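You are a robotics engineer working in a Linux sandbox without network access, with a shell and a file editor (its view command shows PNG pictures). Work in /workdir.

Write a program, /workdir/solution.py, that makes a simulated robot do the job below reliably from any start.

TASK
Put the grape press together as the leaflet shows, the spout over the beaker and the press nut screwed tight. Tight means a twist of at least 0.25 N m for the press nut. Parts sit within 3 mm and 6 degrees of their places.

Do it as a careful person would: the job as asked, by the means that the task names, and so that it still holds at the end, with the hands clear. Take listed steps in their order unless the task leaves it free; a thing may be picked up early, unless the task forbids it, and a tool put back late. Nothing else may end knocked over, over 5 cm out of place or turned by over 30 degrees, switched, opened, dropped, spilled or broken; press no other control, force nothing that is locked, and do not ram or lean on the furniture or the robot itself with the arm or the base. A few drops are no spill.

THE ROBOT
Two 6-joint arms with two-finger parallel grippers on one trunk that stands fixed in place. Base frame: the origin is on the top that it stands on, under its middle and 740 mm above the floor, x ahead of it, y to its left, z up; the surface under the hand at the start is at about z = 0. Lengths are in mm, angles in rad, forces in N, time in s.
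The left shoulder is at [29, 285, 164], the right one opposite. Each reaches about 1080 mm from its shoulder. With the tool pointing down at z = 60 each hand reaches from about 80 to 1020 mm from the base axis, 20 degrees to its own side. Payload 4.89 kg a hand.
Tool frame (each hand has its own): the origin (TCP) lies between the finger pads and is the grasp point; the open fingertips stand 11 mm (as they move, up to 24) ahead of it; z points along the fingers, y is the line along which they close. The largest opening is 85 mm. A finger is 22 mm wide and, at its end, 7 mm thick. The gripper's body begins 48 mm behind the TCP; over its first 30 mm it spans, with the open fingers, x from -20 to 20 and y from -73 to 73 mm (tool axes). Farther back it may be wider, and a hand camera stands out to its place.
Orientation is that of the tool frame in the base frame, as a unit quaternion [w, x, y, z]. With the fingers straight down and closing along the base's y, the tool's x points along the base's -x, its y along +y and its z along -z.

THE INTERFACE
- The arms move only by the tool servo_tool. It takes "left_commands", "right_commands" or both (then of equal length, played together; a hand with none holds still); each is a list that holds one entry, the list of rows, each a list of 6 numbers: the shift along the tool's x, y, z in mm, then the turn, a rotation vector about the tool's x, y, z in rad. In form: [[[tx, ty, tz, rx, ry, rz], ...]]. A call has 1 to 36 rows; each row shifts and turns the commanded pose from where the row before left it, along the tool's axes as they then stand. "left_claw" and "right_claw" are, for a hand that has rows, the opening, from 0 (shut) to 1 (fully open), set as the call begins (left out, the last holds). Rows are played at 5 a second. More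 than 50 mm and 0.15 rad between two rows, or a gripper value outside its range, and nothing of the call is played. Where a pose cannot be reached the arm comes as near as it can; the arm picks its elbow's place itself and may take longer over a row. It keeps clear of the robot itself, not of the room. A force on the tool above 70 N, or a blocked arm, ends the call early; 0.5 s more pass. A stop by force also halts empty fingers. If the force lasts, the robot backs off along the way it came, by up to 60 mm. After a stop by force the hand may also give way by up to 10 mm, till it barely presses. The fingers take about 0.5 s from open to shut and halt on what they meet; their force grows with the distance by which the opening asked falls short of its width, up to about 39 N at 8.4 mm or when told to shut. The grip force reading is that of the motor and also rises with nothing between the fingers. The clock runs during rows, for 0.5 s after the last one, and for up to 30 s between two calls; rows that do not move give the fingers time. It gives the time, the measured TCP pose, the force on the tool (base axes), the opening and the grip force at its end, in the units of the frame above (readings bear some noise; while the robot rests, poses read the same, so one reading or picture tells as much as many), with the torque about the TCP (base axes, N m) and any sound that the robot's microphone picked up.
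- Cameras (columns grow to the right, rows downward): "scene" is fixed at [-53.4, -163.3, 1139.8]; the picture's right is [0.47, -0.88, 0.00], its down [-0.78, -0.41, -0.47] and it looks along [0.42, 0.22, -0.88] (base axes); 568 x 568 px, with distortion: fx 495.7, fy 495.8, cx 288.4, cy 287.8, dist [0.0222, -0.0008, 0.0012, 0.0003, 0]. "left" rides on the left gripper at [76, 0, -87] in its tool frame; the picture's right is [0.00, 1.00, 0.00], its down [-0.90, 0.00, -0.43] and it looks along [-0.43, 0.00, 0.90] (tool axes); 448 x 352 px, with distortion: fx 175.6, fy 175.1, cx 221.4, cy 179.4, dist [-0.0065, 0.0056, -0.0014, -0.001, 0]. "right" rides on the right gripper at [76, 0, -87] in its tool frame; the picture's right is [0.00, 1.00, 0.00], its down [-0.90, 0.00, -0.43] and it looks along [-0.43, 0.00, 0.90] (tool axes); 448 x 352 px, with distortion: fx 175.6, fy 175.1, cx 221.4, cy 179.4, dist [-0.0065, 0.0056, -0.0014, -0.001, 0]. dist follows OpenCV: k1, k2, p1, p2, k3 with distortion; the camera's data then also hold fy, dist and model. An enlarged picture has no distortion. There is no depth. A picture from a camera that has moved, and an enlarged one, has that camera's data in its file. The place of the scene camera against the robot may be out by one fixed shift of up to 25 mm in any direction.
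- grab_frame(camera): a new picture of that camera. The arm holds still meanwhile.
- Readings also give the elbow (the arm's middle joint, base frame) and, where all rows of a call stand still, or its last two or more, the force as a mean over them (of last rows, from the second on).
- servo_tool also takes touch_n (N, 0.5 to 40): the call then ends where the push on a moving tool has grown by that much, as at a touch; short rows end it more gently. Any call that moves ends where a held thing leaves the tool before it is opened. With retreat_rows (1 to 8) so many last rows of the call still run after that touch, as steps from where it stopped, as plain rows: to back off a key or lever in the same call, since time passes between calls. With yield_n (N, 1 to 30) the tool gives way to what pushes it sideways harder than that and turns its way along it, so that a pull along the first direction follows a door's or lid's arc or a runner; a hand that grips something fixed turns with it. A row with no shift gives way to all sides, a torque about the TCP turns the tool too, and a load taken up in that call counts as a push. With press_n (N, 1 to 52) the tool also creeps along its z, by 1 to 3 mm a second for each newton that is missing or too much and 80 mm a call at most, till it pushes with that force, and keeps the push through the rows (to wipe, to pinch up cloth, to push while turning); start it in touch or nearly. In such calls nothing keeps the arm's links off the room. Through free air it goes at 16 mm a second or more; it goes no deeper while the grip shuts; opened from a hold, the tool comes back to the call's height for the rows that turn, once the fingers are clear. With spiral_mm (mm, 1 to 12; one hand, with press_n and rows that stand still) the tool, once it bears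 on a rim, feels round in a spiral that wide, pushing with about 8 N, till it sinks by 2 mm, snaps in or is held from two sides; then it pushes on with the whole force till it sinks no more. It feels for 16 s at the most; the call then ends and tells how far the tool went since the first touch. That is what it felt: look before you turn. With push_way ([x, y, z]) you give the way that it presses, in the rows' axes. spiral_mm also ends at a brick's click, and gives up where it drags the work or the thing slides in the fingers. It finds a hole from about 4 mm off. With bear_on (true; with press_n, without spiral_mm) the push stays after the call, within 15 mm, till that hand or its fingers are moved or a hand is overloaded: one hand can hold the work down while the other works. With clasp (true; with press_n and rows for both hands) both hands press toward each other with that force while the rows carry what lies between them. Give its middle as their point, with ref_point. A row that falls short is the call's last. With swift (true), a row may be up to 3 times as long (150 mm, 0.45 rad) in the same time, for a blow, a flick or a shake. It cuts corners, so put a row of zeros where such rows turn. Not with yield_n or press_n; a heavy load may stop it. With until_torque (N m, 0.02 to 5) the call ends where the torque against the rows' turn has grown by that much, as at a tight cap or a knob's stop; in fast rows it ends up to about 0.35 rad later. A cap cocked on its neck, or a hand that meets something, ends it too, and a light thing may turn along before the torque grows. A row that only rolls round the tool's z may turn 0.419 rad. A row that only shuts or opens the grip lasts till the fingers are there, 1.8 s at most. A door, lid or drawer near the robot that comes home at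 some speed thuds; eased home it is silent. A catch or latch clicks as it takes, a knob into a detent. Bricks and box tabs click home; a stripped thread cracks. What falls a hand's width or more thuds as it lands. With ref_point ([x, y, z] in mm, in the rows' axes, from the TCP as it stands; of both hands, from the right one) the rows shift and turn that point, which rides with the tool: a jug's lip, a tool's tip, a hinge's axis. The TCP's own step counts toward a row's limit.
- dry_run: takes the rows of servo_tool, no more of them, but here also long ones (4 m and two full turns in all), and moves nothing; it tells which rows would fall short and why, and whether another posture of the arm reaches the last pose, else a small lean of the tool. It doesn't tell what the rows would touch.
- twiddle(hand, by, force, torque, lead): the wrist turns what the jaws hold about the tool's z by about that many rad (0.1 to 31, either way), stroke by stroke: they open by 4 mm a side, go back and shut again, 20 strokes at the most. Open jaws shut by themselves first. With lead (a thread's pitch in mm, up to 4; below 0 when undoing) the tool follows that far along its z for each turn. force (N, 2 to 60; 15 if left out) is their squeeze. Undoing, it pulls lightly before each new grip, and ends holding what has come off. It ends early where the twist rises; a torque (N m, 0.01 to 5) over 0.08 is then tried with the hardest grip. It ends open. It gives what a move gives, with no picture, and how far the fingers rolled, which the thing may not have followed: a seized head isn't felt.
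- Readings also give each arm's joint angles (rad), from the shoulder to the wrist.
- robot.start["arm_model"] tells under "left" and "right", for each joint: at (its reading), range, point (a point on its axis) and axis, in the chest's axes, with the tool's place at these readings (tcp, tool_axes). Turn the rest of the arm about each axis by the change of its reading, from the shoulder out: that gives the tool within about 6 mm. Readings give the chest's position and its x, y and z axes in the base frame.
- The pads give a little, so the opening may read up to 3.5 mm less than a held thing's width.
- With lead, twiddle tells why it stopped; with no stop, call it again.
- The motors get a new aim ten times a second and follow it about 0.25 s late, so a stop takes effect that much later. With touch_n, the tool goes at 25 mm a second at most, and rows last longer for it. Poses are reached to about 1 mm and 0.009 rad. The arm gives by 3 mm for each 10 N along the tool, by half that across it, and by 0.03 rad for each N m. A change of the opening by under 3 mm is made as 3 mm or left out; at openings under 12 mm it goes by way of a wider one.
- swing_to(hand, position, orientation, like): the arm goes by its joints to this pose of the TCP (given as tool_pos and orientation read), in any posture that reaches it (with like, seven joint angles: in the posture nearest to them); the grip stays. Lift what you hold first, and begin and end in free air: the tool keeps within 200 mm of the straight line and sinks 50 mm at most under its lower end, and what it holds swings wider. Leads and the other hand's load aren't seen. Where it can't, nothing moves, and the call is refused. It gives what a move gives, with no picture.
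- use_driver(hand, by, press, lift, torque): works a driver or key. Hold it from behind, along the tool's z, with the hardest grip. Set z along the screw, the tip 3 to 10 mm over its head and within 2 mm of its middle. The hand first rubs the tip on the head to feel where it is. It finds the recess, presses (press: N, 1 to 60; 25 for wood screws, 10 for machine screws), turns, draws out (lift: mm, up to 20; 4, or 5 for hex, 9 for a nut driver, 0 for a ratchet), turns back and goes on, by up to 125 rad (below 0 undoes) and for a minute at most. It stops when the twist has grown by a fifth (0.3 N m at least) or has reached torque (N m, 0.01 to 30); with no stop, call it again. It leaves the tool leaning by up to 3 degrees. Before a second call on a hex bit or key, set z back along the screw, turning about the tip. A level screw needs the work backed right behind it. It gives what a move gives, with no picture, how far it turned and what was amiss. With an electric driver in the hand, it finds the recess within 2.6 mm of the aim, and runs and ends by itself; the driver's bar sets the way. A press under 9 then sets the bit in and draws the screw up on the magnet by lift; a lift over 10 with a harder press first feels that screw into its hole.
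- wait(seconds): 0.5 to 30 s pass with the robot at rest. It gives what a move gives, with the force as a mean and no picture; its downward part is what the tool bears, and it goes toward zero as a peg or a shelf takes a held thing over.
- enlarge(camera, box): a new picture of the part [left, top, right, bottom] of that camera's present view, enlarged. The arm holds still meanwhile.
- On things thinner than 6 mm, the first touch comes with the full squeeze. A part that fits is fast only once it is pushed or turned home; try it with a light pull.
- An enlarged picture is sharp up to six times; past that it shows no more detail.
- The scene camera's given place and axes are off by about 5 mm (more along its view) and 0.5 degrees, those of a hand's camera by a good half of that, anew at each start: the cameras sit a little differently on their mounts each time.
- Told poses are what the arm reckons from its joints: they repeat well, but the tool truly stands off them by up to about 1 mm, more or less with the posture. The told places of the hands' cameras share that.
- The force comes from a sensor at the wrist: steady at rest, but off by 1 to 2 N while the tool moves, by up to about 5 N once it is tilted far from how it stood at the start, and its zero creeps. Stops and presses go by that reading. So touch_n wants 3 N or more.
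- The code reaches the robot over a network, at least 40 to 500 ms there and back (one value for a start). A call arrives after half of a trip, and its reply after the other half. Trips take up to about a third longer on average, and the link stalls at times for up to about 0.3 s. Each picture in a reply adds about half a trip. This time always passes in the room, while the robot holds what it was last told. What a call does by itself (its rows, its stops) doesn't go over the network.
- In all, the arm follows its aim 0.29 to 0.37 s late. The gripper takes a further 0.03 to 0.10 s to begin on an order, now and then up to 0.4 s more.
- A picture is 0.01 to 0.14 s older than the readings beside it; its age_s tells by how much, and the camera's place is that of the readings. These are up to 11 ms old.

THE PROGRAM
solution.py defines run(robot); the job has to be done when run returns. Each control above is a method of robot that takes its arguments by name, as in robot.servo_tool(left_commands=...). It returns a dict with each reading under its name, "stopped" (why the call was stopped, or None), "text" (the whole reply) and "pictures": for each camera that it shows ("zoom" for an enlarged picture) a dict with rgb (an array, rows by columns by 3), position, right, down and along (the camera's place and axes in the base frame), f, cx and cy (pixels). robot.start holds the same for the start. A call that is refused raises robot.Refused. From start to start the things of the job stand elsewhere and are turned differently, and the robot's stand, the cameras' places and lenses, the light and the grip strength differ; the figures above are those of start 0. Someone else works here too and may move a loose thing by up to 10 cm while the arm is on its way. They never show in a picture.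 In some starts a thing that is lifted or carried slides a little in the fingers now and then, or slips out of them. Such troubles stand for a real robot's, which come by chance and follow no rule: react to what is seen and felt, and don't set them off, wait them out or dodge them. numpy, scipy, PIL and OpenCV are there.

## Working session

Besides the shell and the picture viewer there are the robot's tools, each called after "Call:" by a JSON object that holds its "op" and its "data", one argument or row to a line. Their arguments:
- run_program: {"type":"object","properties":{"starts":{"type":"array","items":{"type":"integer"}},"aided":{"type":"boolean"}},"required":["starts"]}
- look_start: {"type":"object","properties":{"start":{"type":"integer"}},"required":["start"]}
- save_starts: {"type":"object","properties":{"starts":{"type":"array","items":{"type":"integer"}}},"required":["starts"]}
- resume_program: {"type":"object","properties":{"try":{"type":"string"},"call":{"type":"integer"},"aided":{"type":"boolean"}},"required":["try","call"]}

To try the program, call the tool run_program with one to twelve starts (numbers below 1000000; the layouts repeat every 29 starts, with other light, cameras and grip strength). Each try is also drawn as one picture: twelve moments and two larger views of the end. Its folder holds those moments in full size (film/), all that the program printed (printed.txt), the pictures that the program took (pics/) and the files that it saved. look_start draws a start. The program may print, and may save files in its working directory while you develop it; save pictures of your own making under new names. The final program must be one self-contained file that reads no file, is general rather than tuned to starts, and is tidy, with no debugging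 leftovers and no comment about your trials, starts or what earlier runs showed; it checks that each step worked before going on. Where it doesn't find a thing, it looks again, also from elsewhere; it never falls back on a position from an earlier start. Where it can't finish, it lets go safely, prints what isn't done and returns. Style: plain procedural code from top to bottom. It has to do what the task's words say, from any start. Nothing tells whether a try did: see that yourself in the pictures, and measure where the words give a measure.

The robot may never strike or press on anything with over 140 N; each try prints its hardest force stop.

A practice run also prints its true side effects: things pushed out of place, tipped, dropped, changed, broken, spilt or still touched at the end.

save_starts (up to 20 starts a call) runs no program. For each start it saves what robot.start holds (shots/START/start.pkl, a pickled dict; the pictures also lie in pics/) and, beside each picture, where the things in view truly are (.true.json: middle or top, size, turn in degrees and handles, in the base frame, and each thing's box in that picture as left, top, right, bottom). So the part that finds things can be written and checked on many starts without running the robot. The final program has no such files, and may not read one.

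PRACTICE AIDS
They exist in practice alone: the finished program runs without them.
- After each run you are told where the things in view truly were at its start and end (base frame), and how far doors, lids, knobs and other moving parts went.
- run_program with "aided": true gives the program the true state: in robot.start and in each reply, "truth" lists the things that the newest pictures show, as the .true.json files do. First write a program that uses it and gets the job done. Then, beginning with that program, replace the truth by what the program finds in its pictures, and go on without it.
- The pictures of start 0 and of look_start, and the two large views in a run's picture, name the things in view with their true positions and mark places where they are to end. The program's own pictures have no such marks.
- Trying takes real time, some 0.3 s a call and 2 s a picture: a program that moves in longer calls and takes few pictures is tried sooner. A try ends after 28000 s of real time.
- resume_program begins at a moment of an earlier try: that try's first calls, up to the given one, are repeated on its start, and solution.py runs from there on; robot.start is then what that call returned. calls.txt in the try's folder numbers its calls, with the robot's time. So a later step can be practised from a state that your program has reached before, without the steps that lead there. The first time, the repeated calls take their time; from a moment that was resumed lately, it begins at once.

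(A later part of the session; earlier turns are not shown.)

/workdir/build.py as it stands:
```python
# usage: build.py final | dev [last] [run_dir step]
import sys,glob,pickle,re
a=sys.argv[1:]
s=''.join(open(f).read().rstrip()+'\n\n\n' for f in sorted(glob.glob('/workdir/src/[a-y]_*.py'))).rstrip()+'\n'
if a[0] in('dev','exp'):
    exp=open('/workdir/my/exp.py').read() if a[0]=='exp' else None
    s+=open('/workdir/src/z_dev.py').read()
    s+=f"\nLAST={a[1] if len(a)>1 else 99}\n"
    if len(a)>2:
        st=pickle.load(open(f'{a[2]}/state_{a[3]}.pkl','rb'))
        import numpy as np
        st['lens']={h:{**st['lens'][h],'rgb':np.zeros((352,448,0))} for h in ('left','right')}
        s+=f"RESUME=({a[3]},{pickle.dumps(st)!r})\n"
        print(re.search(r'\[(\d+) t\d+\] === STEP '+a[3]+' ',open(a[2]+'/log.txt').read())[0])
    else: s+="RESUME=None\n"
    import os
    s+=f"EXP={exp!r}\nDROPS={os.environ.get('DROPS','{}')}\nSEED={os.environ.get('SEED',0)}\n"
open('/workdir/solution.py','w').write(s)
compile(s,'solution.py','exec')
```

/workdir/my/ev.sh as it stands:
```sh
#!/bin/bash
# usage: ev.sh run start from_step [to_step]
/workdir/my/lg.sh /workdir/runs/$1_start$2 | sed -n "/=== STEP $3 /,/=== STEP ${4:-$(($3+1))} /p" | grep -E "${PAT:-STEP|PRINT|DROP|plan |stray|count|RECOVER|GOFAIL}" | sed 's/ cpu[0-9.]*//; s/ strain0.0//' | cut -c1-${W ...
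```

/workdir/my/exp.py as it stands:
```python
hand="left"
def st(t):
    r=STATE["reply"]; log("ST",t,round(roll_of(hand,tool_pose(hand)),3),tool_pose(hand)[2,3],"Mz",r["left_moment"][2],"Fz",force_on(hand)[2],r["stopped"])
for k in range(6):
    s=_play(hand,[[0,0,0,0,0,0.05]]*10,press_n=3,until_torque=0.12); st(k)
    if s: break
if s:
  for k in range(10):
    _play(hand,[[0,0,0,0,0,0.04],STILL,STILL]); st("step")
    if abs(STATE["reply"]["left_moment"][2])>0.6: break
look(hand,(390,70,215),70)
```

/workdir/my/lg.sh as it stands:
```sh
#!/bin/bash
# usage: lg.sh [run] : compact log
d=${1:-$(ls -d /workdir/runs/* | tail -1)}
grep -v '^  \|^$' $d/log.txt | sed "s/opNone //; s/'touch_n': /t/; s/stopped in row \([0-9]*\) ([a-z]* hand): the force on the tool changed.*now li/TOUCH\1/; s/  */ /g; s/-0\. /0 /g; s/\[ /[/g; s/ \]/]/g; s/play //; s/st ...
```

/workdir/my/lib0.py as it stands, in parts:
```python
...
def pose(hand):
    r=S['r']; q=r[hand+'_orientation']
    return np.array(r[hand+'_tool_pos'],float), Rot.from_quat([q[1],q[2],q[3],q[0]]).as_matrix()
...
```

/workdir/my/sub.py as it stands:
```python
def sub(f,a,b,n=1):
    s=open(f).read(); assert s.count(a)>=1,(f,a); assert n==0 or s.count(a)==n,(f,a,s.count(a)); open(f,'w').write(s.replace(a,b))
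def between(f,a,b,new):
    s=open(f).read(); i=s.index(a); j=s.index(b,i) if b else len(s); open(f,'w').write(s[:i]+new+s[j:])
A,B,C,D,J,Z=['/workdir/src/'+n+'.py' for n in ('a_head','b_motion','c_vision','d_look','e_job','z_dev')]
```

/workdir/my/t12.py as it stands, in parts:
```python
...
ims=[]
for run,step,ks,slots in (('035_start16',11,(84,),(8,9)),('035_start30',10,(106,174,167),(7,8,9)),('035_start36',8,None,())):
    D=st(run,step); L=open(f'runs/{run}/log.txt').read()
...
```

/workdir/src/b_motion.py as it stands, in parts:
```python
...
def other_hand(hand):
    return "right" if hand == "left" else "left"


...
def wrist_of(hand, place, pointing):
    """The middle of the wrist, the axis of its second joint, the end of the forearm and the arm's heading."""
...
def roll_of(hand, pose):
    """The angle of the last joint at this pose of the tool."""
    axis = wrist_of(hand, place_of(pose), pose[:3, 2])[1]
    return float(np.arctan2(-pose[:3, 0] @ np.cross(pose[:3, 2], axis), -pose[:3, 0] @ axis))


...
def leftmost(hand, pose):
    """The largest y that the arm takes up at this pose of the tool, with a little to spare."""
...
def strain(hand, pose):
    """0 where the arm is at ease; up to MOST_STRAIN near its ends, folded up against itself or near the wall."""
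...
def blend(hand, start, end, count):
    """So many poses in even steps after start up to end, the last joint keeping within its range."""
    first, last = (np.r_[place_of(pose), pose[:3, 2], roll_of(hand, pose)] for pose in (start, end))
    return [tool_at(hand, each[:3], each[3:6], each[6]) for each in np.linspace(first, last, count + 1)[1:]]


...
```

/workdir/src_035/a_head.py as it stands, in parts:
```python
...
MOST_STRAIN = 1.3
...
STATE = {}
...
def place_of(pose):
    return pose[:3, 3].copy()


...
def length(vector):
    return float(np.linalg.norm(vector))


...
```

View /workdir/my/v.png

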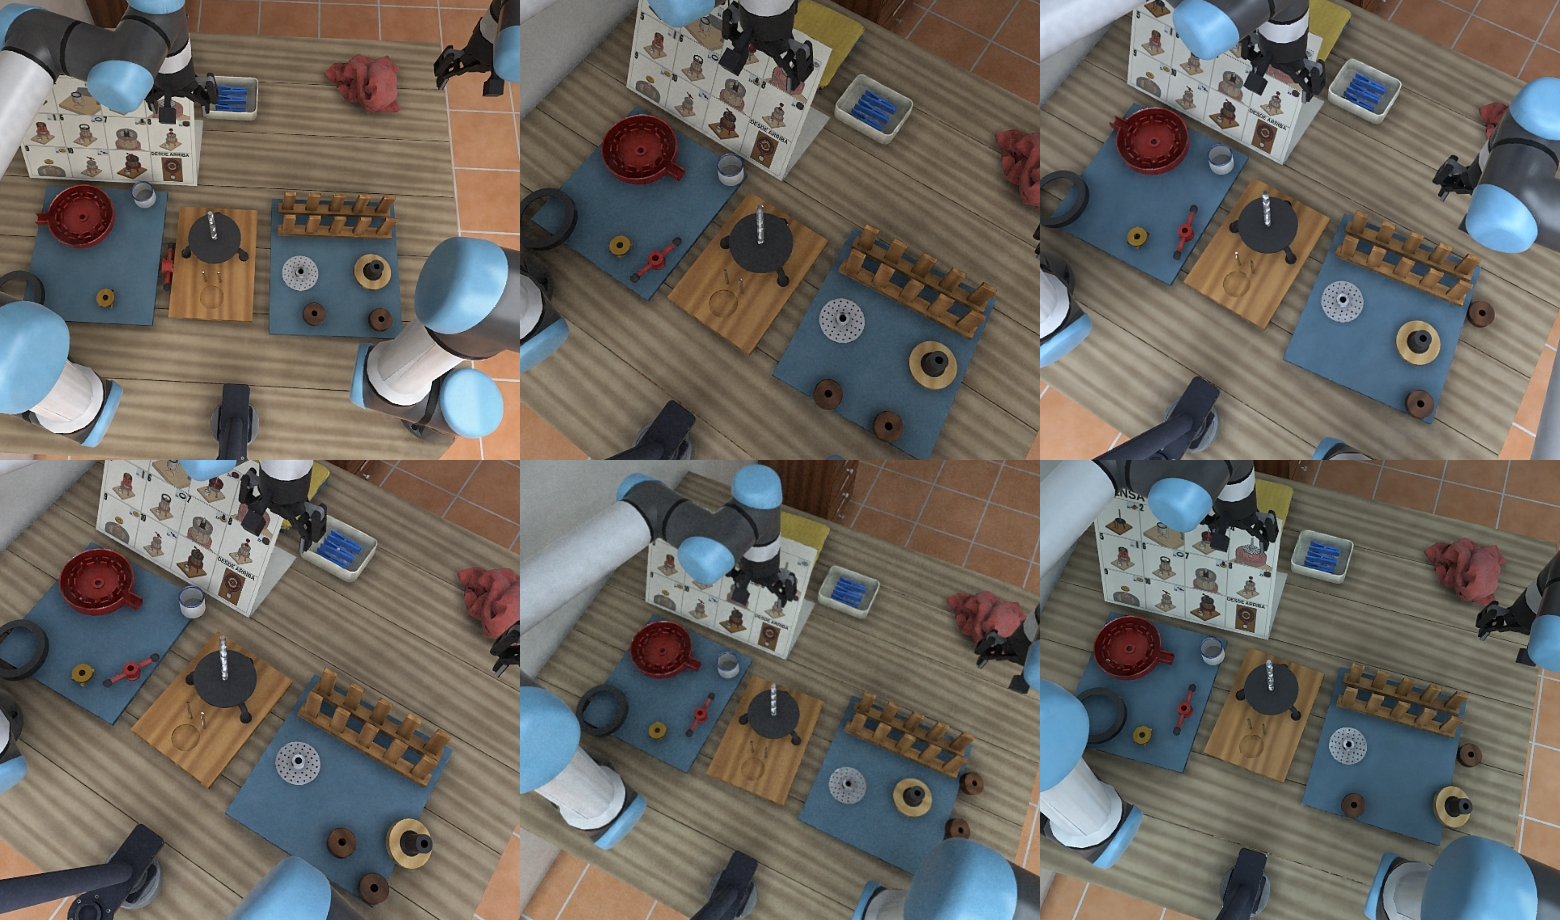

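```bash
cd /workdir && python3 - <<'E'
exec(open('my/sub.py').read())
between(B,'def strain(hand, pose):','def blend(','''def strain(hand, pose):
    """0 where the arm is at ease; up to MOST_STRAIN near its ends, folded up, or near the wall or the other arm."""
    middle, _, forearm, heading = wrist_of(hand, place_of(pose), pose[:3, 2])
    span = forearm - STATE["shoulder"][hand]
    out = span[:2] @ [np.cos(heading), np.sin(heading)]
    return max(0.0, (230 - length(span)) / 60, (length(span) - 760) / 45, (110 - out) / 70,
               (abs(roll_of(hand, pose)) - 2.5) / 0.35, MOST_STRAIN + (leftmost(hand, pose) - STATE["wall"]) / 50,
               (350 - length((middle - STATE["shoulder"][other_hand(hand)])[:2])) / 60)


''')
E
python3 build.py final; sed -i "s/(106,174,167),(7,8,9))/(106,174,167),())/" my/t12.py; python3 my/t12.py; grep -h "would meet\|other arm" runs/03*/log.txt | cut -c1-200 | head -5
```

```text
035_start16 {'right': [[190.0, -65.0], [195.0, -364.0], [522.0, -359.0], [518.0, -60.0]], 'left': [[195.0, 498.0], [195.0, 200.0], [523.0, 200.0], [523.0, 498.0]]}
  moves 72 cpu 0.9 mid [478. -42.   6.]
     right c22.8 w0 at [478. -42.  34.] z [ 0. -0. -1.] put [578. -41.   6.] tilt1.58 z [ 0. -0. -1.]
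     left c23.0 w0 at [478. -42.  34.] z [ 0. -0. -1.] put [578. -41.   6.] tilt1.58 z [ 0. -0. -1.]
     right c23.2 w0 at [478. -42.  34.] z [ 0. -0. -1.] put [578. -41.   6.] tilt1.58 z [ 0. -0. -1.]
     right c23.3 w0 at [478. -42.  34.] z [ 0. -0. -1.] put [578. -41.   6.] tilt1.58 z [ 0. -0. -1.]
035_start30 {'right': [[210.0, -79.0], [236.0, -378.0], [564.0, -349.0], [538.0, -50.0]], 'left': [[188.0, 193.0], [516.0, 193.0], [516.0, 493.0], [188.0, 493.0]]}
  moves 223 cpu 5.8 mid [ 355. -176.   19.]
     right c10.5 w26 at [ 380. -161.   43.] z [-0.2 -0.2 -1. ] put [ 353. -221.   64.] tilt0.00 z [ 0.5 -0.8 -0.3]
     right c10.8 w26 at [ 371. -166.   42.] z [-0.4 -0.3 -0.9] put [ 313. -223.   64.] tilt0.00 z [ 0.4 -0.7 -0.5]
     left c11.2 w26 at [ 380. -161.   43.] z [-0.2 -0.2 -1. ] put [342. 285.  64.] tilt0.00 z [ 0.5  0.8 -0.3]
     right c11.3 w26 at [ 386. -158.   43.] z [-0.4 -0.3 -0.9] put [ 313. -223.   64.] tilt0.00 z [ 0.4 -0.7 -0.5]
  moves 117 cpu 5.2 mid [ 490. -151.   27.]
     right c15.2 w9 at [ 490. -149.   59.] z [ 0.1 -0.7 -0.8] put [ 313. -223.   64.] tilt0.00 z [ 0.4 -0.7 -0.7]
     right c15.2 w9 at [ 490. -149.   59.] z [ 0.1 -0.7 -0.8] put [ 313. -223.   64.] tilt0.00 z [ 0.4 -0.7 -0.7]
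     right c15.2 w9 at [ 487. -129.   59.] z [ 0.1 -0.7 -0.8] put [ 313. -223.   64.] tilt0.00 z [ 0.4 -0.7 -0.7]
     right c15.2 w9 at [ 485. -112.   59.] z [ 0.1 -0.7 -0.8] put [ 313. -223.   64.] tilt0.00 z [ 0.4 -0.7 -0.7]
  moves 0 cpu 0.3 mid [ 491. -153.   38.]
035_start36 {'right': [[185.0, -84.0], [221.0, -383.0], [547.0, -343.0], [511.0, -44.0]], 'left': [[182.0, 486.0], [197.0, 186.0], [526.0, 202.0], [511.0, 502.0]]}
  moves 365 cpu 9.9 mid [532.   9.   5.]
     left c13.2 w26 at [539.  44.  30.] z [-0.1 -0.5 -0.9] put [ 289. -172.   64.] tilt0.00 z [ 0.4 -0.7 -0.5]
     left c13.2 w26 at [536.  27.  29.] z [-0.1 -0.5 -0.9] put [ 289. -172.   64.] tilt0.00 z [ 0.7 -0.4 -0.5]
     left c13.3 w26 at [540.  48.  29.] z [-0.1 -0.6 -0.8] put [ 289. -172.   64.] tilt0.00 z [ 0.4 -0.7 -0.7]
     left c13.3 w26 at [540.  51.  28.] z [-0.1 -0.7 -0.7] put [ 289. -172.   64.] tilt0.00 z [ 0.3 -0.6 -0.8]
[161 t230] play left n7 op38.0 {} -> [ 246.4 -180.4  270. ] F[0.1 0.6 0.4] M[-0.06, 0.03, -0.02] w37.6 g0.0  ['left hand out of reach, approached as far as the arm can:row 2 (row 2: the arm would meet
[161 t230] GOFAIL from [ 232.2 -195.5  295.2] rv[ -27.  -177.9   -0.4] via [array([ 302.3, -115.3,  164. ])] at [ 246.4 -180.4  270. ] rv[ 22.2 171.5   1. ] [1.098, 0.284, 0.0, 1.461, 1.805, 1.679, 0.
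[163 t232] play left n5 opNone {} -> [ 246.3 -180.3  271.1] F[-0.2  0.6  0.1] M[-0.07, -0.03, -0.02] w31.7 g0.0  ['left hand out of reach, approached as far as the arm can:row 1 (row 1: the arm would 
[163 t232] GOFAIL from [ 246.3 -180.4  269.9] rv[ 22.2 171.5   1. ] via [array([ 246.3, -180.4,  299.9])] at [ 246.3 -180.3  271.1] rv[ 22.2 171.5   1. ] [1.098, 0.283, 0.0, 1.459, 1.803, 1.681, 0.836
[767 t1096] play right n7 opNone {} -> [238.3 318.5 223.4] F[ 0.   0.2 -0.1] M[-0.02, -0.01, 0.0] w48.1 g0.1  ['right hand out of reach, approached as far as the arm can:row 5 (row 5: the arm would me
```

```bash
cd /workdir && rm -rf src_036 && cp -r src src_036 && DROPS='{"stave":0.35}' SEED=2 python3 build.py dev 14
```

```text
(no output)
```

Call:
{"op": "run_program", "data": {
  "starts": [16,41,47,50,53,55,56,30]
}}

```text
start 16: the program ran to its end; ended at 1430 s after 976 calls; force stops 0; side effects: none; picture: runs/036_start16/film.png
truly, at the start (base frame, mm): press stand middle [350.0, 70.0, 112.0], turned -90.0 degrees; juice pan middle [442.0, 411.0, 27.0], turned -174.0 degrees; top hoop middle [239.0, 513.0, 18.0], turned -165.0 degrees; enamel beaker middle [503.0, 252.0, 38.0], turned 71.0 degrees; thrust washer middle [250.0, 310.0, 25.0], turned -90.0 degrees; stave middle [436.0, -98.0, 64.0], turned -89.0 degrees; stave middle [437.0, -154.0, 64.0], turned -89.0 degrees; stave middle [438.0, -210.0, 64.0], turned -89.0 degrees; stave middle [439.0, -266.0, 64.0], turned -89.0 degrees; stave middle [440.0, -322.0, 64.0], turned -89.0 degrees; stave middle [491.0, -97.0, 64.0], turned -89.0 degrees; stave middle [492.0, -153.0, 64.0], turned -89.0 degrees; stave middle [493.0, -209.0, 64.0], turned -89.0 degrees; stave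 middle [494.0, -265.0, 64.0], turned -89.0 degrees; stave middle [495.0, -321.0, 64.0], turned -89.0 degrees; strainer disc middle [334.0, -131.0, 23.0], turned 159.0 degrees
truly, at the end (base frame, mm): press stand middle [350.0, 70.0, 112.0], turned -90.0 degrees; juice pan middle [375.0, 71.0, 87.0], turned -90.0 degrees; enamel beaker middle [264.0, 71.0, 39.0], turned 71.0 degrees; thrust washer middle [250.0, 310.0, 25.0], turned -90.0 degrees; stave middle [365.0, -144.0, 64.0], turned 0.0 degrees; stave middle [440.0, -154.0, 64.0], turned -90.0 degrees; stave middle [263.0, -237.0, 64.0], turned -90.0 degrees; stave middle [311.0, -198.0, 64.0], turned -150.0 degrees; stave middle [355.0, -183.0, 64.0], turned 0.0 degrees; stave middle [467.0, 256.0, 64.0], turned -90.0 degrees; stave middle [310.0, -88.0, 19.0], turned 73.0 degrees; stave middle [335.0, 31.0, 129.0], turned -52.0 degrees; stave middle [338.0, 71.0, 129.0], turned 90.0 degrees; stave middle [254.0, -105.0, 19.0], turned 75.0 degrees; strainer disc middle [390.0, 70.0, 92.0], turned -178.0 degrees; pressing plate middle [343.0, -297.0, 42.0], turned 175.0 degrees
strainer: the right hand was stopped in row 3 (right hand): the held thing left the tool; the commanded pose i
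stave: dropped for a test
stave: the left hand was stopped in row 16 (left hand): the held thing left the tool; the commanded pose is no
stave: dropped for a test
stave: the right hand cannot reach that far
stave: the right hand cannot reach that far
stave: the left hand cannot reach that far
stave: the right hand cannot reach that far
stave: the right hand cannot reach that far
Stopped: the stave could not be put in its place. Not done: stave, stave, stave, stave, stave, stave, stave, s

start 41: the program ran to its end; ended at 1778 s after 1213 calls; force stops 0; side effects: none; picture: runs/036_start41/film.png
truly, at the start (base frame, mm): press stand middle [339.0, 72.0, 112.0], turned -93.0 degrees; juice pan middle [431.0, 425.0, 27.0], turned 3.0 degrees; top hoop middle [215.0, 470.0, 21.0], turned 180.0 degrees; enamel beaker middle [497.0, 237.0, 38.0], turned -88.0 degrees; thrust washer middle [247.0, 324.0, 25.0], turned -87.0 degrees; stave middle [426.0, -97.0, 64.0], turned -88.0 degrees; stave middle [427.0, -153.0, 64.0], turned -88.0 degrees; stave middle [429.0, -209.0, 64.0], turned -88.0 degrees; stave middle [431.0, -265.0, 64.0], turned -88.0 degrees; stave middle [433.0, -321.0, 64.0], turned -88.0 degrees; stave middle [481.0, -95.0, 64.0], turned -88.0 degrees; stave middle [482.0, -151.0, 64.0], turned -88.0 degrees; stave middle [484.0, -207.0, 64.0], turned -88.0 degrees; stave middle [486.0, -263.0, 64.0], turned -88.0 degrees; stave middle [488.0, -319.0, 64.0], turned -88.0 degrees; strainer disc middle [332.0, -127.0, 23.0], turned -88.0 degrees
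truly, at the end (base frame, mm): press stand middle [339.0, 72.0, 112.0], turned -93.0 degrees; juice pan middle [364.0, 71.0, 87.0], turned -93.0 degrees; top hoop middle [215.0, 470.0, 21.0], turned 180.0 degrees; enamel beaker middle [253.0, 77.0, 39.0], turned -90.0 degrees; thrust washer middle [247.0, 324.0, 25.0], turned -87.0 degrees; stave middle [424.0, -47.0, 40.0], turned 92.0 degrees; stave middle [436.0, 106.0, 129.0], turned -57.0 degrees; stave middle [431.0, -207.0, 64.0], turned -88.0 degrees; stave middle [431.0, 66.0, 129.0], turned -93.0 degrees; stave middle [419.0, 36.0, 129.0], turned 51.0 degrees; stave middle [392.0, 19.0, 129.0], turned -166.0 degrees; stave middle [255.0, -142.0, 64.0], turned 0.0 degrees; stave middle [359.0, 21.0, 129.0], turned 159.0 degrees; stave middle [334.0, 41.0, 129.0], turned 123.0 degrees; stave middle [326.0, 73.0, 129.0], turned 86.0 degrees; strainer disc middle [379.0, 70.0, 92.0], turned -25.0 degrees
stave: dropped for a test
stave: dropped for a test
stave: the fingers missed the stave
stave: dropped for a test
stave: the fingers missed the stave
stave: the right hand cannot reach that far
stave: the fingers missed the stave
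stave: the right hand cannot reach that far
stave: the stave is no longer where it was
stave: the fingers met something beside the stave
stave: the right hand cannot reach that far
stave: the right hand cannot reach that far
Stopped: the stave could not be put in its place. Not done: stave, stave, stave, stave, hoop, plate, block, bl

start 47: the program ran to its end; ended at 1464 s after 1054 calls; force stops 0; side effects: none; picture: runs/036_start47/film.png
truly, at the start (base frame, mm): press stand middle [337.0, 83.0, 112.0], turned -87.0 degrees; juice pan middle [430.0, 409.0, 27.0], turned -1.0 degrees; top hoop middle [226.0, 471.0, 22.0], turned -114.0 degrees; enamel beaker middle [457.0, 248.0, 38.0], turned 94.0 degrees; thrust washer middle [238.0, 323.0, 25.0], turned -91.0 degrees; stave middle [440.0, -98.0, 64.0], turned -90.0 degrees; stave middle [440.0, -154.0, 64.0], turned -90.0 degrees; stave middle [440.0, -210.0, 64.0], turned -90.0 degrees; stave middle [440.0, -266.0, 64.0], turned -90.0 degrees; stave middle [440.0, -322.0, 64.0], turned -90.0 degrees; stave middle [495.0, -98.0, 64.0], turned -90.0 degrees; stave middle [495.0, -154.0, 64.0], turned -90.0 degrees; stave middle [495.0, -210.0, 64.0], turned -90.0 degrees; stave middle [495.0, -266.0, 64.0], turned -90.0 degrees; stave middle [495.0, -322.0, 64.0], turned -90.0 degrees; strainer disc middle [311.0, -131.0, 23.0], turned -77.0 degrees
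truly, at the end (base frame, mm): press stand middle [337.0, 83.0, 112.0], turned -87.0 degrees; juice pan middle [363.0, 84.0, 87.0], turned -88.0 degrees; top hoop middle [226.0, 471.0, 22.0], turned -114.0 degrees; enamel beaker middle [253.0, 79.0, 39.0], turned -72.0 degrees; thrust washer middle [238.0, 323.0, 25.0], turned -91.0 degrees; stave middle [334.0, 114.0, 129.0], turned -124.0 degrees; stave middle [360.0, 134.0, 129.0], turned -160.0 degrees; stave middle [392.0, 135.0, 129.0], turned -15.0 degrees; stave middle [430.0, 86.0, 129.0], turned -88.0 degrees; stave middle [419.0, 117.0, 129.0], turned -52.0 degrees; stave middle [421.0, 55.0, 129.0], turned 56.0 degrees; stave middle [395.0, 35.0, 129.0], turned -160.0 degrees; stave middle [363.0, 34.0, 129.0], turned 163.0 degrees; stave middle [336.0, 53.0, 129.0], turned -52.0 degrees; stave middle [325.0, 83.0, 129.0], turned 92.0 degrees; strainer disc middle [378.0, 85.0, 92.0], turned -2.0 degrees
beaker: the left hand was stopped in row 4 (left hand): the held thing left the tool; the commanded pose is no
stave: dropped for a test
stave: dropped for a test
stave: dropped for a test
stave: the right hand was stopped in row 9 (right hand): the held thing left the tool; the commanded pose is n
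stave: dropped for a test
stave: the right hand was stopped in row 5 (right hand): the held thing left the tool; the commanded pose is n
Stopped: last step of the test. Not done: hoop, plate, block, block, washer, nut.

start 50: the program ran to its end; ended at 2350 s after 1554 calls; force stops 0; side effects: none; picture: runs/036_start50/film.png
truly, at the start (base frame, mm): press stand middle [367.0, 74.0, 112.0], turned -94.0 degrees; juice pan middle [423.0, 414.0, 27.0], turned 2.0 degrees; top hoop middle [250.0, 434.0, 23.0], turned -88.0 degrees; enamel beaker middle [466.0, 234.0, 38.0], turned -122.0 degrees; thrust washer middle [236.0, 319.0, 25.0], turned -88.0 degrees; stave middle [440.0, -98.0, 64.0], turned -90.0 degrees; stave middle [440.0, -154.0, 64.0], turned -90.0 degrees; stave middle [440.0, -210.0, 64.0], turned -90.0 degrees; stave middle [440.0, -266.0, 64.0], turned -90.0 degrees; stave middle [440.0, -322.0, 64.0], turned -90.0 degrees; stave middle [495.0, -98.0, 64.0], turned -90.0 degrees; stave middle [495.0, -154.0, 64.0], turned -90.0 degrees; stave middle [495.0, -210.0, 64.0], turned -90.0 degrees; stave middle [495.0, -266.0, 64.0], turned -90.0 degrees; stave middle [495.0, -322.0, 64.0], turned -90.0 degrees; strainer disc middle [345.0, -125.0, 23.0], turned -90.0 degrees
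truly, at the end (base frame, mm): press stand middle [367.0, 74.0, 112.0], turned -94.0 degrees; juice pan middle [393.0, 72.0, 87.0], turned -93.0 degrees; top hoop middle [250.0, 434.0, 23.0], turned -88.0 degrees; enamel beaker middle [281.0, 80.0, 39.0], turned -126.0 degrees; thrust washer middle [236.0, 319.0, 25.0], turned -88.0 degrees; stave middle [426.0, 119.0, 129.0], turned 159.0 degrees; stave middle [426.0, -152.0, 64.0], turned -89.0 degrees; stave middle [451.0, 99.0, 129.0], turned -58.0 degrees; stave middle [459.0, 68.0, 129.0], turned 87.0 degrees; stave middle [448.0, 38.0, 129.0], turned -130.0 degrees; stave middle [421.0, 20.0, 129.0], turned -165.0 degrees; stave middle [460.0, -160.0, 19.0], turned -178.0 degrees; stave middle [388.0, 22.0, 129.0], turned 158.0 degrees; stave middle [363.0, 43.0, 129.0], turned -57.0 degrees; stave middle [355.0, 74.0, 129.0], turned 87.0 degrees; strainer disc middle [407.0, 72.0, 92.0], turned -27.0 degrees
stave: dropped for a test
stave: dropped for a test
stave: dropped for a test
stave: neither hand can take it
stave: dropped for a test
stave: dropped for a test
stave: dropped for a test
stave: neither hand can take it
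stave: the fingers missed the stave
stave: neither hand can take it
stave: neither hand can take it
stave: the right hand cannot reach that far
stave: neither hand can take it
stave: neither hand can take it
stave: neither hand can take it
stave: the right hand cannot reach that far
stave: the right hand cannot reach that far
stave: neither hand can take it
stave: neither hand can take it
stave: neither hand can take it
stave: neither hand can take it
Stopped: the stave could not be put in its place. Not done: stave, stave, hoop, plate, block, block, washer, n

start 53: the program ran to its end; ended at 1050 s after 756 calls; force stops 0; side effects: none; picture: runs/036_start53/film.png
truly, at the start (base frame, mm): press stand middle [350.0, 70.0, 112.0], turned -90.0 degrees; juice pan middle [434.0, 387.0, 27.0], turned -3.0 degrees; top hoop middle [216.0, 472.0, 19.0], turned -38.0 degrees; enamel beaker middle [437.0, 253.0, 38.0], turned 173.0 degrees; thrust washer middle [240.0, 307.0, 25.0], turned -93.0 degrees; stave middle [426.0, -98.0, 64.0], turned -93.0 degrees; stave middle [423.0, -154.0, 64.0], turned -93.0 degrees; stave middle [420.0, -210.0, 64.0], turned -93.0 degrees; stave middle [418.0, -266.0, 64.0], turned -93.0 degrees; stave middle [415.0, -322.0, 64.0], turned -93.0 degrees; stave middle [480.0, -101.0, 64.0], turned -93.0 degrees; stave middle [478.0, -157.0, 64.0], turned -93.0 degrees; stave middle [475.0, -213.0, 64.0], turned -93.0 degrees; stave middle [473.0, -269.0, 64.0], turned -93.0 degrees; stave middle [470.0, -325.0, 64.0], turned -93.0 degrees; strainer disc middle [310.0, -126.0, 23.0], turned 174.0 degrees
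truly, at the end (base frame, mm): press stand middle [297.0, 63.0, 112.0], turned -90.0 degrees; juice pan middle [322.0, 63.0, 87.0], turned -90.0 degrees; top hoop middle [216.0, 472.0, 19.0], turned -38.0 degrees; enamel beaker middle [211.0, 63.0, 39.0], turned -134.0 degrees; thrust washer middle [240.0, 307.0, 25.0], turned -93.0 degrees; stave middle [320.0, 113.0, 129.0], turned -162.0 degrees; stave middle [352.0, 114.0, 129.0], turned 162.0 degrees; stave middle [379.0, 94.0, 129.0], turned -54.0 degrees; stave middle [294.0, 94.0, 129.0], turned -126.0 degrees; stave middle [389.0, 64.0, 129.0], turned 90.0 degrees; stave middle [379.0, 33.0, 129.0], turned -126.0 degrees; stave middle [353.0, 14.0, 129.0], turned -162.0 degrees; stave middle [320.0, 14.0, 129.0], turned 162.0 degrees; stave middle [294.0, 32.0, 129.0], turned -54.0 degrees; stave middle [284.0, 63.0, 129.0], turned 90.0 degrees; strainer disc middle [337.0, 63.0, 92.0], turned -112.0 degrees
stave: dropped for a test
stave: the stave is no longer where it was
Stopped: last step of the test. Not done: hoop, plate, block, block, washer, nut.

start 55: the program ran to its end; ended at 745 s after 563 calls; force stops 0; side effects: none; picture: runs/036_start55/film.png
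truly, at the start (base frame, mm): press stand middle [350.0, 70.0, 112.0], turned -90.0 degrees; juice pan middle [440.0, 400.0, 27.0], turned 0.0 degrees; top hoop middle [218.0, 508.0, 18.0], turned -1.0 degrees; enamel beaker middle [437.0, 230.0, 38.0], turned 10.0 degrees; thrust washer middle [250.0, 310.0, 25.0], turned -90.0 degrees; stave middle [435.0, -96.0, 64.0], turned -87.0 degrees; stave middle [438.0, -152.0, 64.0], turned -87.0 degrees; stave middle [441.0, -208.0, 64.0], turned -87.0 degrees; stave middle [443.0, -264.0, 64.0], turned -87.0 degrees; stave middle [446.0, -320.0, 64.0], turned -87.0 degrees; stave middle [490.0, -94.0, 64.0], turned -87.0 degrees; stave middle [493.0, -150.0, 64.0], turned -87.0 degrees; stave middle [496.0, -205.0, 64.0], turned -87.0 degrees; stave middle [498.0, -261.0, 64.0], turned -87.0 degrees; stave middle [501.0, -317.0, 64.0], turned -87.0 degrees; strainer disc middle [341.0, -128.0, 23.0], turned -87.0 degrees
truly, at the end (base frame, mm): press stand middle [350.0, 70.0, 112.0], turned -90.0 degrees; juice pan middle [375.0, 69.0, 87.0], turned -90.0 degrees; enamel beaker middle [264.0, 70.0, 39.0], turned 15.0 degrees; thrust washer middle [250.0, 310.0, 25.0], turned -90.0 degrees; stave middle [348.0, 100.0, 129.0], turned -126.0 degrees; stave middle [374.0, 119.0, 129.0], turned -162.0 degrees; stave middle [406.0, 119.0, 129.0], turned 161.0 degrees; stave middle [432.0, 100.0, 129.0], turned -54.0 degrees; stave middle [442.0, 69.0, 129.0], turned 90.0 degrees; stave middle [432.0, 39.0, 129.0], turned -126.0 degrees; stave middle [406.0, 20.0, 129.0], turned -162.0 degrees; stave middle [374.0, 20.0, 129.0], turned 162.0 degrees; stave middle [347.0, 39.0, 129.0], turned -54.0 degrees; stave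 middle [338.0, 69.0, 129.0], turned 90.0 degrees; strainer disc middle [390.0, 70.0, 92.0], turned -22.0 degrees; pressing plate middle [324.0, -256.0, 42.0], turned -3.0 degrees
stave: dropped for a test
Stopped: last step of the test. Not done: hoop, plate, block, block, washer, nut.

start 56: the program ran to its end; ended at 2202 s after 1644 calls; force stops 0; side effects: none; picture: runs/036_start56/film.png
truly, at the start (base frame, mm): press stand middle [350.0, 70.0, 112.0], turned -90.0 degrees; juice pan middle [432.0, 388.0, 27.0], turned 1.0 degrees; top hoop middle [209.0, 435.0, 21.0], turned 2.0 degrees; enamel beaker middle [434.0, 226.0, 38.0], turned -76.0 degrees; thrust washer middle [244.0, 294.0, 25.0], turned -89.0 degrees; stave middle [440.0, -98.0, 64.0], turned -90.0 degrees; stave middle [440.0, -154.0, 64.0], turned -90.0 degrees; stave middle [440.0, -210.0, 64.0], turned -90.0 degrees; stave middle [440.0, -266.0, 64.0], turned -90.0 degrees; stave middle [440.0, -322.0, 64.0], turned -90.0 degrees; stave middle [495.0, -98.0, 64.0], turned -90.0 degrees; stave middle [495.0, -154.0, 64.0], turned -90.0 degrees; stave middle [495.0, -210.0, 64.0], turned -90.0 degrees; stave middle [495.0, -266.0, 64.0], turned -90.0 degrees; stave middle [495.0, -322.0, 64.0], turned -90.0 degrees; strainer disc middle [345.0, -125.0, 23.0], turned -90.0 degrees
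truly, at the end (base frame, mm): press stand middle [350.0, 70.0, 112.0], turned -90.0 degrees; juice pan middle [376.0, 70.0, 87.0], turned -90.0 degrees; top hoop middle [209.0, 435.0, 21.0], turned 2.0 degrees; enamel beaker middle [264.0, 70.0, 39.0], turned -75.0 degrees; thrust washer middle [244.0, 294.0, 25.0], turned -89.0 degrees; stave middle [444.0, 70.0, 129.0], turned 90.0 degrees; stave middle [349.0, 100.0, 129.0], turned -126.0 degrees; stave middle [434.0, 101.0, 129.0], turned 126.0 degrees; stave middle [434.0, 39.0, 129.0], turned -126.0 degrees; stave middle [375.0, 120.0, 129.0], turned -162.0 degrees; stave middle [408.0, 20.0, 129.0], turned 19.0 degrees; stave middle [375.0, 20.0, 129.0], turned 162.0 degrees; stave middle [349.0, 39.0, 129.0], turned -54.0 degrees; stave middle [339.0, 69.0, 129.0], turned 90.0 degrees; strainer disc middle [390.0, 70.0, 92.0], turned -22.0 degrees; pressing plate middle [323.0, -372.0, 37.0], turned 167.0 degrees
pan: the left hand was stopped in row 5 (left hand): the held thing left the tool; the commanded pose is now t
stave: dropped for a test
stave: dropped for a test
stave: dropped for a test
stave: dropped for a test
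stave: dropped for a test
stave: the right hand cannot reach that far
stave: the right hand cannot reach that far
stave: dropped for a test
stave: the right hand cannot reach that far
stave: the right hand cannot reach that far
stave: the right hand cannot reach that far
stave: the right hand was stopped in row 5 (right hand): the held thing left the tool; the commanded pose is n
Stopped: last step of the test. Not done: hoop, plate, block, block, washer, nut.

start 30: the program ran to its end; ended at 2343 s after 1611 calls; force stops 0; side effects: none; picture: runs/036_start30/film.png
truly, at the start (base frame, mm): press stand middle [350.0, 70.0, 112.0], turned -90.0 degrees; juice pan middle [434.0, 394.0, 27.0], turned 0.0 degrees; top hoop middle [204.0, 467.0, 19.0], turned 93.0 degrees; enamel beaker middle [496.0, 220.0, 38.0], turned -72.0 degrees; thrust washer middle [244.0, 304.0, 25.0], turned -90.0 degrees; stave middle [457.0, -95.0, 64.0], turned -85.0 degrees; stave middle [462.0, -150.0, 64.0], turned -85.0 degrees; stave middle [467.0, -206.0, 64.0], turned -85.0 degrees; stave middle [472.0, -262.0, 64.0], turned -85.0 degrees; stave middle [477.0, -318.0, 64.0], turned -85.0 degrees; stave middle [512.0, -90.0, 64.0], turned -85.0 degrees; stave middle [517.0, -146.0, 64.0], turned -85.0 degrees; stave middle [522.0, -201.0, 64.0], turned -85.0 degrees; stave middle [527.0, -257.0, 64.0], turned -85.0 degrees; stave middle [532.0, -313.0, 64.0], turned -85.0 degrees; strainer disc middle [365.0, -130.0, 23.0], turned -85.0 degrees
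truly, at the end (base frame, mm): press stand middle [349.0, 71.0, 112.0], turned -90.0 degrees; juice pan middle [375.0, 70.0, 87.0], turned -89.0 degrees; enamel beaker middle [263.0, 71.0, 39.0], turned 141.0 degrees; thrust washer middle [244.0, 304.0, 25.0], turned -90.0 degrees; stave middle [456.0, 3.0, 25.0], turned 127.0 degrees; stave middle [405.0, 121.0, 129.0], turned -17.0 degrees; stave middle [398.0, 54.0, 118.0], turned -74.0 degrees; stave middle [431.0, 102.0, 129.0], turned 127.0 degrees; stave middle [444.0, 72.0, 129.0], turned 91.0 degrees; stave middle [434.0, 39.0, 129.0], turned -125.0 degrees; stave middle [406.0, 21.0, 129.0], turned -161.0 degrees; stave middle [374.0, 20.0, 129.0], turned 164.0 degrees; stave middle [348.0, 39.0, 129.0], turned -53.0 degrees; stave middle [337.0, 69.0, 129.0], turned 91.0 degrees; strainer disc middle [389.0, 70.0, 92.0], turned -52.0 degrees; pressing plate middle [385.0, -306.0, 42.0], turned 26.0 degrees
beaker: the left hand was stopped in row 6 (left hand): the held thing left the tool; the commanded pose is no
pan: the left hand was stopped in row 6 (left hand): the held thing left the tool; the commanded pose is now t
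strainer: the strainer is no longer where it was
stave: dropped for a test
stave: dropped for a test
stave: the fingers missed the stave
stave: dropped for a test
stave: neither hand can take it
stave: neither hand can take it
stave: neither hand can take it
stave: neither hand can take it
stave: neither hand can take it
stave: neither hand can take it
stave: neither hand can take it
stave: neither hand can take it
stave: neither hand can take it
stave: neither hand can take it
stave: neither hand can take it
stave: neither hand can take it
stave: neither hand can take it
Stopped: the stave could not be put in its place. Not done: stave, stave, hoop, plate, block, block, washer, n
```

```bash
cd /workdir && ls runs/036_start16 | head -20 && W=200 my/ev.sh 036 16 4 14 | tail -60
```

```text
calls.txt
dev.pkl
film
film.png
log.txt
pics
printed.txt
solution.py
state_0.pkl
state_1.pkl
state_2.pkl
state_3.pkl
state_4.pkl
state_5.pkl
[365 t527] DROP stave row 14 of 15 [332.8 31.1 249.8]
[366 t528] PRINT stave: dropped for a test
[366 t528] RECOVER right stave load 22.8 [333.4 31.3 218.5] from [492.5 -208.1 13.]
[388 t554] count 7 fitted 1 v 95 2216567666
[399 t569] stray#59 v[99, 100, 101] 0.80[372. -86. 18.]t86 0.47[372. -84. 38.]t77 0.40[366. -103. 9.]t74
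[408 t578] stray#60 v[102, 103, 104] 0.88[373. -85. 18.]t89 0.43[371. -89. 38.]t62 0.41[385. -62. 20.]t90
[408 t578] stray_near [333.4 31.3] [372.8 -85.3 18.9] tilt90 wide0.03 [0.7, 0.67, 0.61]
[410 t578] plan right stave STOPGAP w26 tilt0.0 c13.5 dry2 at[380.9 -68.5 39.8] z[0.4 0.7 -0.6] roll2.5 strain0.6 put[352.4 -176.9 45.3] z[0.3 -0.6 -0.8] roll1.9
[448 t641] count 7 fitted 1 v 110 2317566766
[459 t656] stray#66 v[114, 115, 116] 0.71[363. -197. 64.]t1 0.40[363. -197. 43.]t2 0.39[363. -198. 84.]t2
[467 t664] stray#67 v[117, 118, 119] 0.82[364. -197. 63.]t179 0.45[363. -197. 43.]t179 0.41[364. -198. 86.]t180
[467 t664] stray_near [362.9 -195.] [363.7 -197.2 63.5] tilt180 wide0.00 [0.92, 0.91, 0.93]
[469 t664] plan right stave c1.5 dry2 at[363.9 -197.5 126.5] z[0 0. -1.] roll-0.2 put[347.1 40. 191.5] z[0. 0. -1.] roll1.7
[479 t684] GOFAIL from [334.7 31.8 314.8] rv[-82. -160.1 -0.4] via [array([334.8, 31.4, 219.5])] at [333.6 31.8 304.] rv[82. 160.1 -0.4] [0.771, 0.052, 0.0, 1.625, 1.674, 1.574, 1.717] time_s: 683.5 |
[479 t684] PRINT stave: the right hand cannot reach that far
[479 t684] RECOVER right stave load 8.9 [333.6 31.8 304.] from [363.9 -196. 13.5]
[506 t719] count 7 fitted 1 v 125 2217576766
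[508 t719] plan right stave c5.1 dry2 at[491.1 -153.3 126.8] z[0 0. -1.] roll-1.3 put[347.1 40. 191.5] z[0. 0. -1.] roll-1.4
[520 t738] GOFAIL from [334.3 31.4 313.8] rv[-160.3 81.7 0.2] via [array([334.8, 31.4, 219.5])] at [333.1 31.5 302.8] rv[160.4 -81.7 -0.4] [0.768, 0.049, 0.0, 1.634, 1.681, 1.567, -1.431] time_s: 737.
[520 t738] PRINT stave: the right hand cannot reach that far
[520 t738] RECOVER right stave load 8.9 [333.1 31.5 302.8] from [492. -152.9 13.8]
[547 t774] count 7 fitted 1 v 133 2316676767
[558 t789] stray#78 v[137, 138, 139] 0.57[364. -197. 63.]t180 0.35[363. -196. 42.]t178 0.32[420. -24. 31.]t91
[567 t799] stray#79 v[140, 141, 142] 0.82[365. -197. 62.]t0 0.45[365. -197. 41.]t0 0.41[365. -197. 86.]t1
[567 t799] stray_near [492.3 -152.2] [364.6 -196.6 63.7] tilt0 wide0.00 [0.91, 0.87, 0.85]
[570 t804] plan left stave c4.5 dry3 at[364.5 -196.6 126.7] z[0. 0 -1.] roll1.7 put[347. 39.9 191.5] z[0. 0. -1.] roll0.3
[580 t824] GOFAIL from [334.7 31.3 314.2] rv[82. 160.1 0.] via [array([334.8, 31.3, 219.5])] at [333.2 31.4 303.4] rv[-81.9 -159.8 -0.2] [0.672, -0.075, 0.0, 1.752, 1.667, 1.573, -0.276] time_s: 824.5
[580 t824] PRINT stave: the left hand cannot reach that far
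[580 t824] RECOVER left stave load 9.2 [333.2 31.4 303.4] from [364.2 -196.8 13.5]
[609 t865] count 6 fitted 1 v 148 2217566737
[611 t865] plan right stave c7.1 dry2 at[490.6 -97.3 127.3] z[0 0. -1.] roll-1.2 put[347.1 40. 191.5] z[0. 0. -1.] roll-1.4
[624 t886] GOFAIL from [334.8 30.9 312.9] rv[-160. 81.8 0] via [array([334.8, 31.4, 219.5])] at [334.2 30.7 302.2] rv[160.1 -82. 0.] [0.768, 0.051, 0.0, 1.634, 1.681, 1.571, -1.428] time_s: 885.6 | le
[624 t886] PRINT stave: the right hand cannot reach that far
[624 t886] RECOVER right stave load 8.9 [334.2 30.7 302.2] from [490.9 -97.2 14.1]
[653 t924] count 6 fitted 1 v 156 2316566736
[664 t938] stray#90 v[160, 161, 162] 0.65[386. -141. 20.]t86 0.36[376. -159. 20.]t89 0.34[391. -142. 39.]t108
[673 t948] stray#91 v[163, 164, 165] 0.82[387. -141. 19.]t89 0.46[389. -148. 44.]t59 0.44[399. -125. 65.]t156
[673 t948] stray_near [490.8 -96.7] [387.2 -141.3 19.8] tilt90 wide0.00 [0.77, 0.67, 0.81]
[675 t948] plan right stave STOPGAP w26 tilt0.0 c15.0 dry2 at[369.8 -172.6 42.7] z[0.3 0.5 -0.8] roll2.2 strain1.1 put[291.4 -112.6 99.7] z[0.7 -0.4 -0.5] roll1.7
[710 t1005] count 6 fitted 1 v 171 1216676736
[721 t1019] stray#97 v[175, 176, 177] 0.72[312. -124. 63.]t1 0.42[311. -124. 43.]t2 0.41[311. -123. 84.]t2
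[729 t1028] stray#98 v[178, 179, 180] 0.76[312. -124. 63.]t179 0.41[312. -123. 83.]t179 0.38[312. -124. 43.]t1
[729 t1028] stray_near [311.4 -124.2] [312.4 -123.8 64.1] tilt180 wide0.00 [0.89, 0.81, 0.88]
[731 t1028] plan right stave c5.5 dry2 at[312.3 -123.6 127.1] z[0. 0 -1.] roll-0.5 put[347.1 40. 191.5] z[0. 0. -1.] roll1.7
[743 t1052] GOFAIL from [335.8 31.6 314.6] rv[81.9 160.2 0.] via [array([334.8, 31.4, 219.5])] at [335.6 31.3 303.6] rv[-81.9 -159.9 0.9] [0.766, 0.058, 0.0, 1.618, 1.663, 1.569, 1.712] time_s: 1052.2
[743 t1052] PRINT stave: the right hand cannot reach that far
[743 t1052] RECOVER right stave load 9.2 [335.6 31.3 303.6] from [312.2 -123.1 13.9]
[770 t1089] count 6 fitted 1 v 186 2217676736
[772 t1089] plan right stave STOPGAP w9 tilt0.0 c6.8 dry2 at[439.3 -322.3 127.] z[0. 0 -1.] roll1.5 put[353.5 -183.5 127.] z[0. 0. -1.] roll0.3
[809 t1153] count 5 fitted 1 v 194 1217616735
[811 t1153] plan right stave STOPGAP w9 tilt0.0 c6.9 dry2 at[438.3 -266.2 126.7] z[0. 0 -1.] roll-1.5 put[311.5 -197.5 127.] z[0. 0. -1.] roll-0.2
[846 t1209] count 4 fitted 1 v 202 1217512635
[848 t1209] plan right stave STOPGAP w26 tilt0.0 c6.7 dry2 at[437.4 -210.6 125.9] z[0 0. -1.] roll0.2 put[261.5 -237.5 126.] z[0. 0. -1.] roll0.3
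[883 t1264] count 3 fitted 1 v 210 2216512136
[885 t1264] plan right stave STOPGAP w26 tilt0.0 c6.9 dry2 at[435.1 -98.7 125.8] z[0. 0. -1.] roll0.4 put[365.5 -143.5 126.] z[0. 0. -1.] roll-1.1
[918 t1318] count 2 fitted 1 v 218 2217611131
[920 t1318] plan right stave STOPGAP w9 tilt0.0 c8.6 dry2 at[491.3 -153.3 126.7] z[0 0. -1.] roll1.9 put[365.5 -103.5 127.] z[0. 0. -1.] roll-1.1
[956 t1384] count 1 fitted 1 v 226 1211611230
[958 t1384] plan right stave STOPGAP w26 tilt0.0 c7.8 dry2 at[487. -97.9 125.3] z[0.3 0. -1.] roll0.4 put[462.7 257.5 125.5] z[0.3 0 -1.] roll0.9
[975 t1426] PRINT Stopped: the stave could not be put in its place. Not done: stave, stave, stave, stave, stave, stave, stave, stave, stave, hoop, plate, block, block, washer, nut.
```

```bash
cd /workdir && my/lg.sh runs/036_start16 | sed -n '/=== STEP 4 /,$p' | awk -F'[][ ]' '$2>=280 && $2<=392' | grep -v "settle\|fit#.*rack\|fit#.*bars" | cut -c1-210 | tail -32; grep GOFAIL runs/036_start16/log.txt | head -1 | cut -c200-900
```

```text
[302 t440] PRINT stave: the left hand was stopped in row 16 (left hand): the held thing left the tool; the commanded pose is now the measured one
[302 t440] RECOVER left stave load 0.0 [329.9 -127.9 176.7] from [369.5 42.8 97.2]
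[303 t441] left n1 op0.0 {} -> [330. -127.9 176.8] F[1.8 1.7 -1.9] w0.0 g21.6 
[304 t442] left n1 op5.0 {} -> [330. -127.9 176.7] F[1.8 1.1 -1.9] w5.9 g0.1 
[310 t448] fit#44 stand v[78] s0.77 [389.6 70.5 -0.1] tilt0.1 d[0 0.4 -0.2] rv[0.1 0 0.1]
[313 t451] fit#45 stave v[77, 79] s0.10 [336.3 70.7 78.5] tilt1.2 d[0 -0.8 0] rv[1.1 0.1 1.]
[325 t466] count 9 fitted 0 v 81 2676567766
[327 t466] plan right stave c3.0 dry2 cpu0.1 at[493.3 -265.8 125.7] z[0. 0 -1.] roll-1.5 strain0.0 put[337.2 70.7 191.5] z[0. 0. -1.] roll2.4
[330 t471] fit#48 stave v[84] s0.82 [493.8 -264.1 13.] tilt0.1 d[2.4 -0.5 0.3] rv[0 -0.5 -0.3]
[334 t477] right n6 {t5.0} -> [493. -264.4 126.2] F[-0.1 0.2 0.7] w20.1 g0.0 
[335 t478] right n1 op0.0 {} -> [493. -264.4 126.3] F[-0.5 0. 1.2] w8.9 g29.8 
[340 t490] fit#49 stave inhand v[85] s0.91 [0.3 -0.3 113.1] tilt179.6 d[-0.3 -0.3 -0.1] rv[-0.1 0.4 0]
[341 t490] fit#50 stand v[86] s0.88 [390.2 70.3 0.2] tilt0.0 d[0.4 0.1 0.1] rv[0. 0. 0.1]
[341 t490] fit#51 pan v[85] s0.56 [389.8 70.9 74.3] tilt0.6 d[-0.3 -0.3 0] rv[0. 0. -0.5]
[345 t498] right n12 {t5.0} -> [337.4 72. 191.4] F[0.1 0. 1.1] w8.9 g29.6 TOUCH12
[346 t499] right n1 op13.9 {} -> [337.4 71.9 191.4] F[0.1 0.3 0.6] w13.9 g0.0 
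[352 t504] fit#52 stand v[88] s0.88 [389.5 70.2 -0.1] tilt0.0 d[-0.4 0.1 -0.1] rv[0 0. -0.]
[355 t507] fit#53 stave v[87, 89] s0.74 [336.8 71.3 79.5] tilt0.0 d[-0.6 -0.4 1.] rv[0 0. -0.5]
[355 t507] === STEP 5 stave 1
[357 t507] plan right stave c3.0 dry2 cpu0.1 at[492.4 -209.6 125.8] z[0 0. -1.] roll-1.4 strain0.0 put[347.1 40. 191.5] z[0. 0. -1.] roll-1.4
[360 t517] fit#54 stave v[90] s0.83 [492.5 -208.1 13.] tilt0.2 d[1.1 -1.1 0.2] rv[-0.4 0. 0]
[362 t520] right n6 {t5.0} -> [492.3 -208.3 125.9] F[0.2 0.2 0.7] w19.5 g0.0 
[363 t522] right n1 op0.0 {} -> [492.3 -208.3 125.9] F[0.1 0.3 0.7] w8.9 g29.9 
[365 t527] DROP stave row 14 of 15 [332.8 31.1 249.8]
[366 t528] PRINT stave: dropped for a test
[366 t528] RECOVER right stave load 22.8 [333.4 31.3 218.5] from [492.5 -208.1 13.]
[367 t529] right n1 op0.0 {} -> [333.4 31.3 218.5] F[-0.3 0.1 0.6] w0.0 g23.8 
[368 t530] right n1 op5.0 {} -> [333.4 31.3 218.5] F[-0.5 0.4 0.5] w5.9 g0.0 
[374 t535] fit#55 stand v[92] s0.85 [390.4 69.7 -0.1] tilt0.1 d[0.6 -0.5 -0.1] rv[0. -0.1 -0.1]
[377 t538] fit#56 stave v[91, 93] s0.05 [346.5 40.7 78.7] tilt1.8 d[-1. -0.2 0.2] rv[-1.4 -1.1 -1.6]
[388 t554] count 7 fitted 1 v 95 2216567666
[390 t558] loose v98 blo9.5(231,-311) blo5.3(235,-163) was3.7(248,310) pla2.2(343,-297) hoo1.9(238,510) nut1.5(312,286)
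4] time_s: 274.3 | left_tool_pos: [600.5, 340.1, 440.5] | left_orientation: [-0.001, -0.045, 0.999, 0.001] | left_wrist_force: [0.7, 0.1, -0.3] | left_moment: [-0.01, 0.09, 0.01] | left_gripper_width: 85.1 | left_gripper_force: 0.1 | left_joint angles: [-0.101, 0.119, 0.0, 1.203, 1.319, 1.573, -0.009] | left_elbow: [111.0, 418.0, 585.9] | right_tool_pos: [327.9, -122.5, 137.6] | right_orientation: [0.3, 0.46, 0.819, -0.166] | right_wrist_force: [2.0, -0.3, -1.4] | right_moment: [-0.12, 0.16, -0.14] | right_gripper_width: 0.
```

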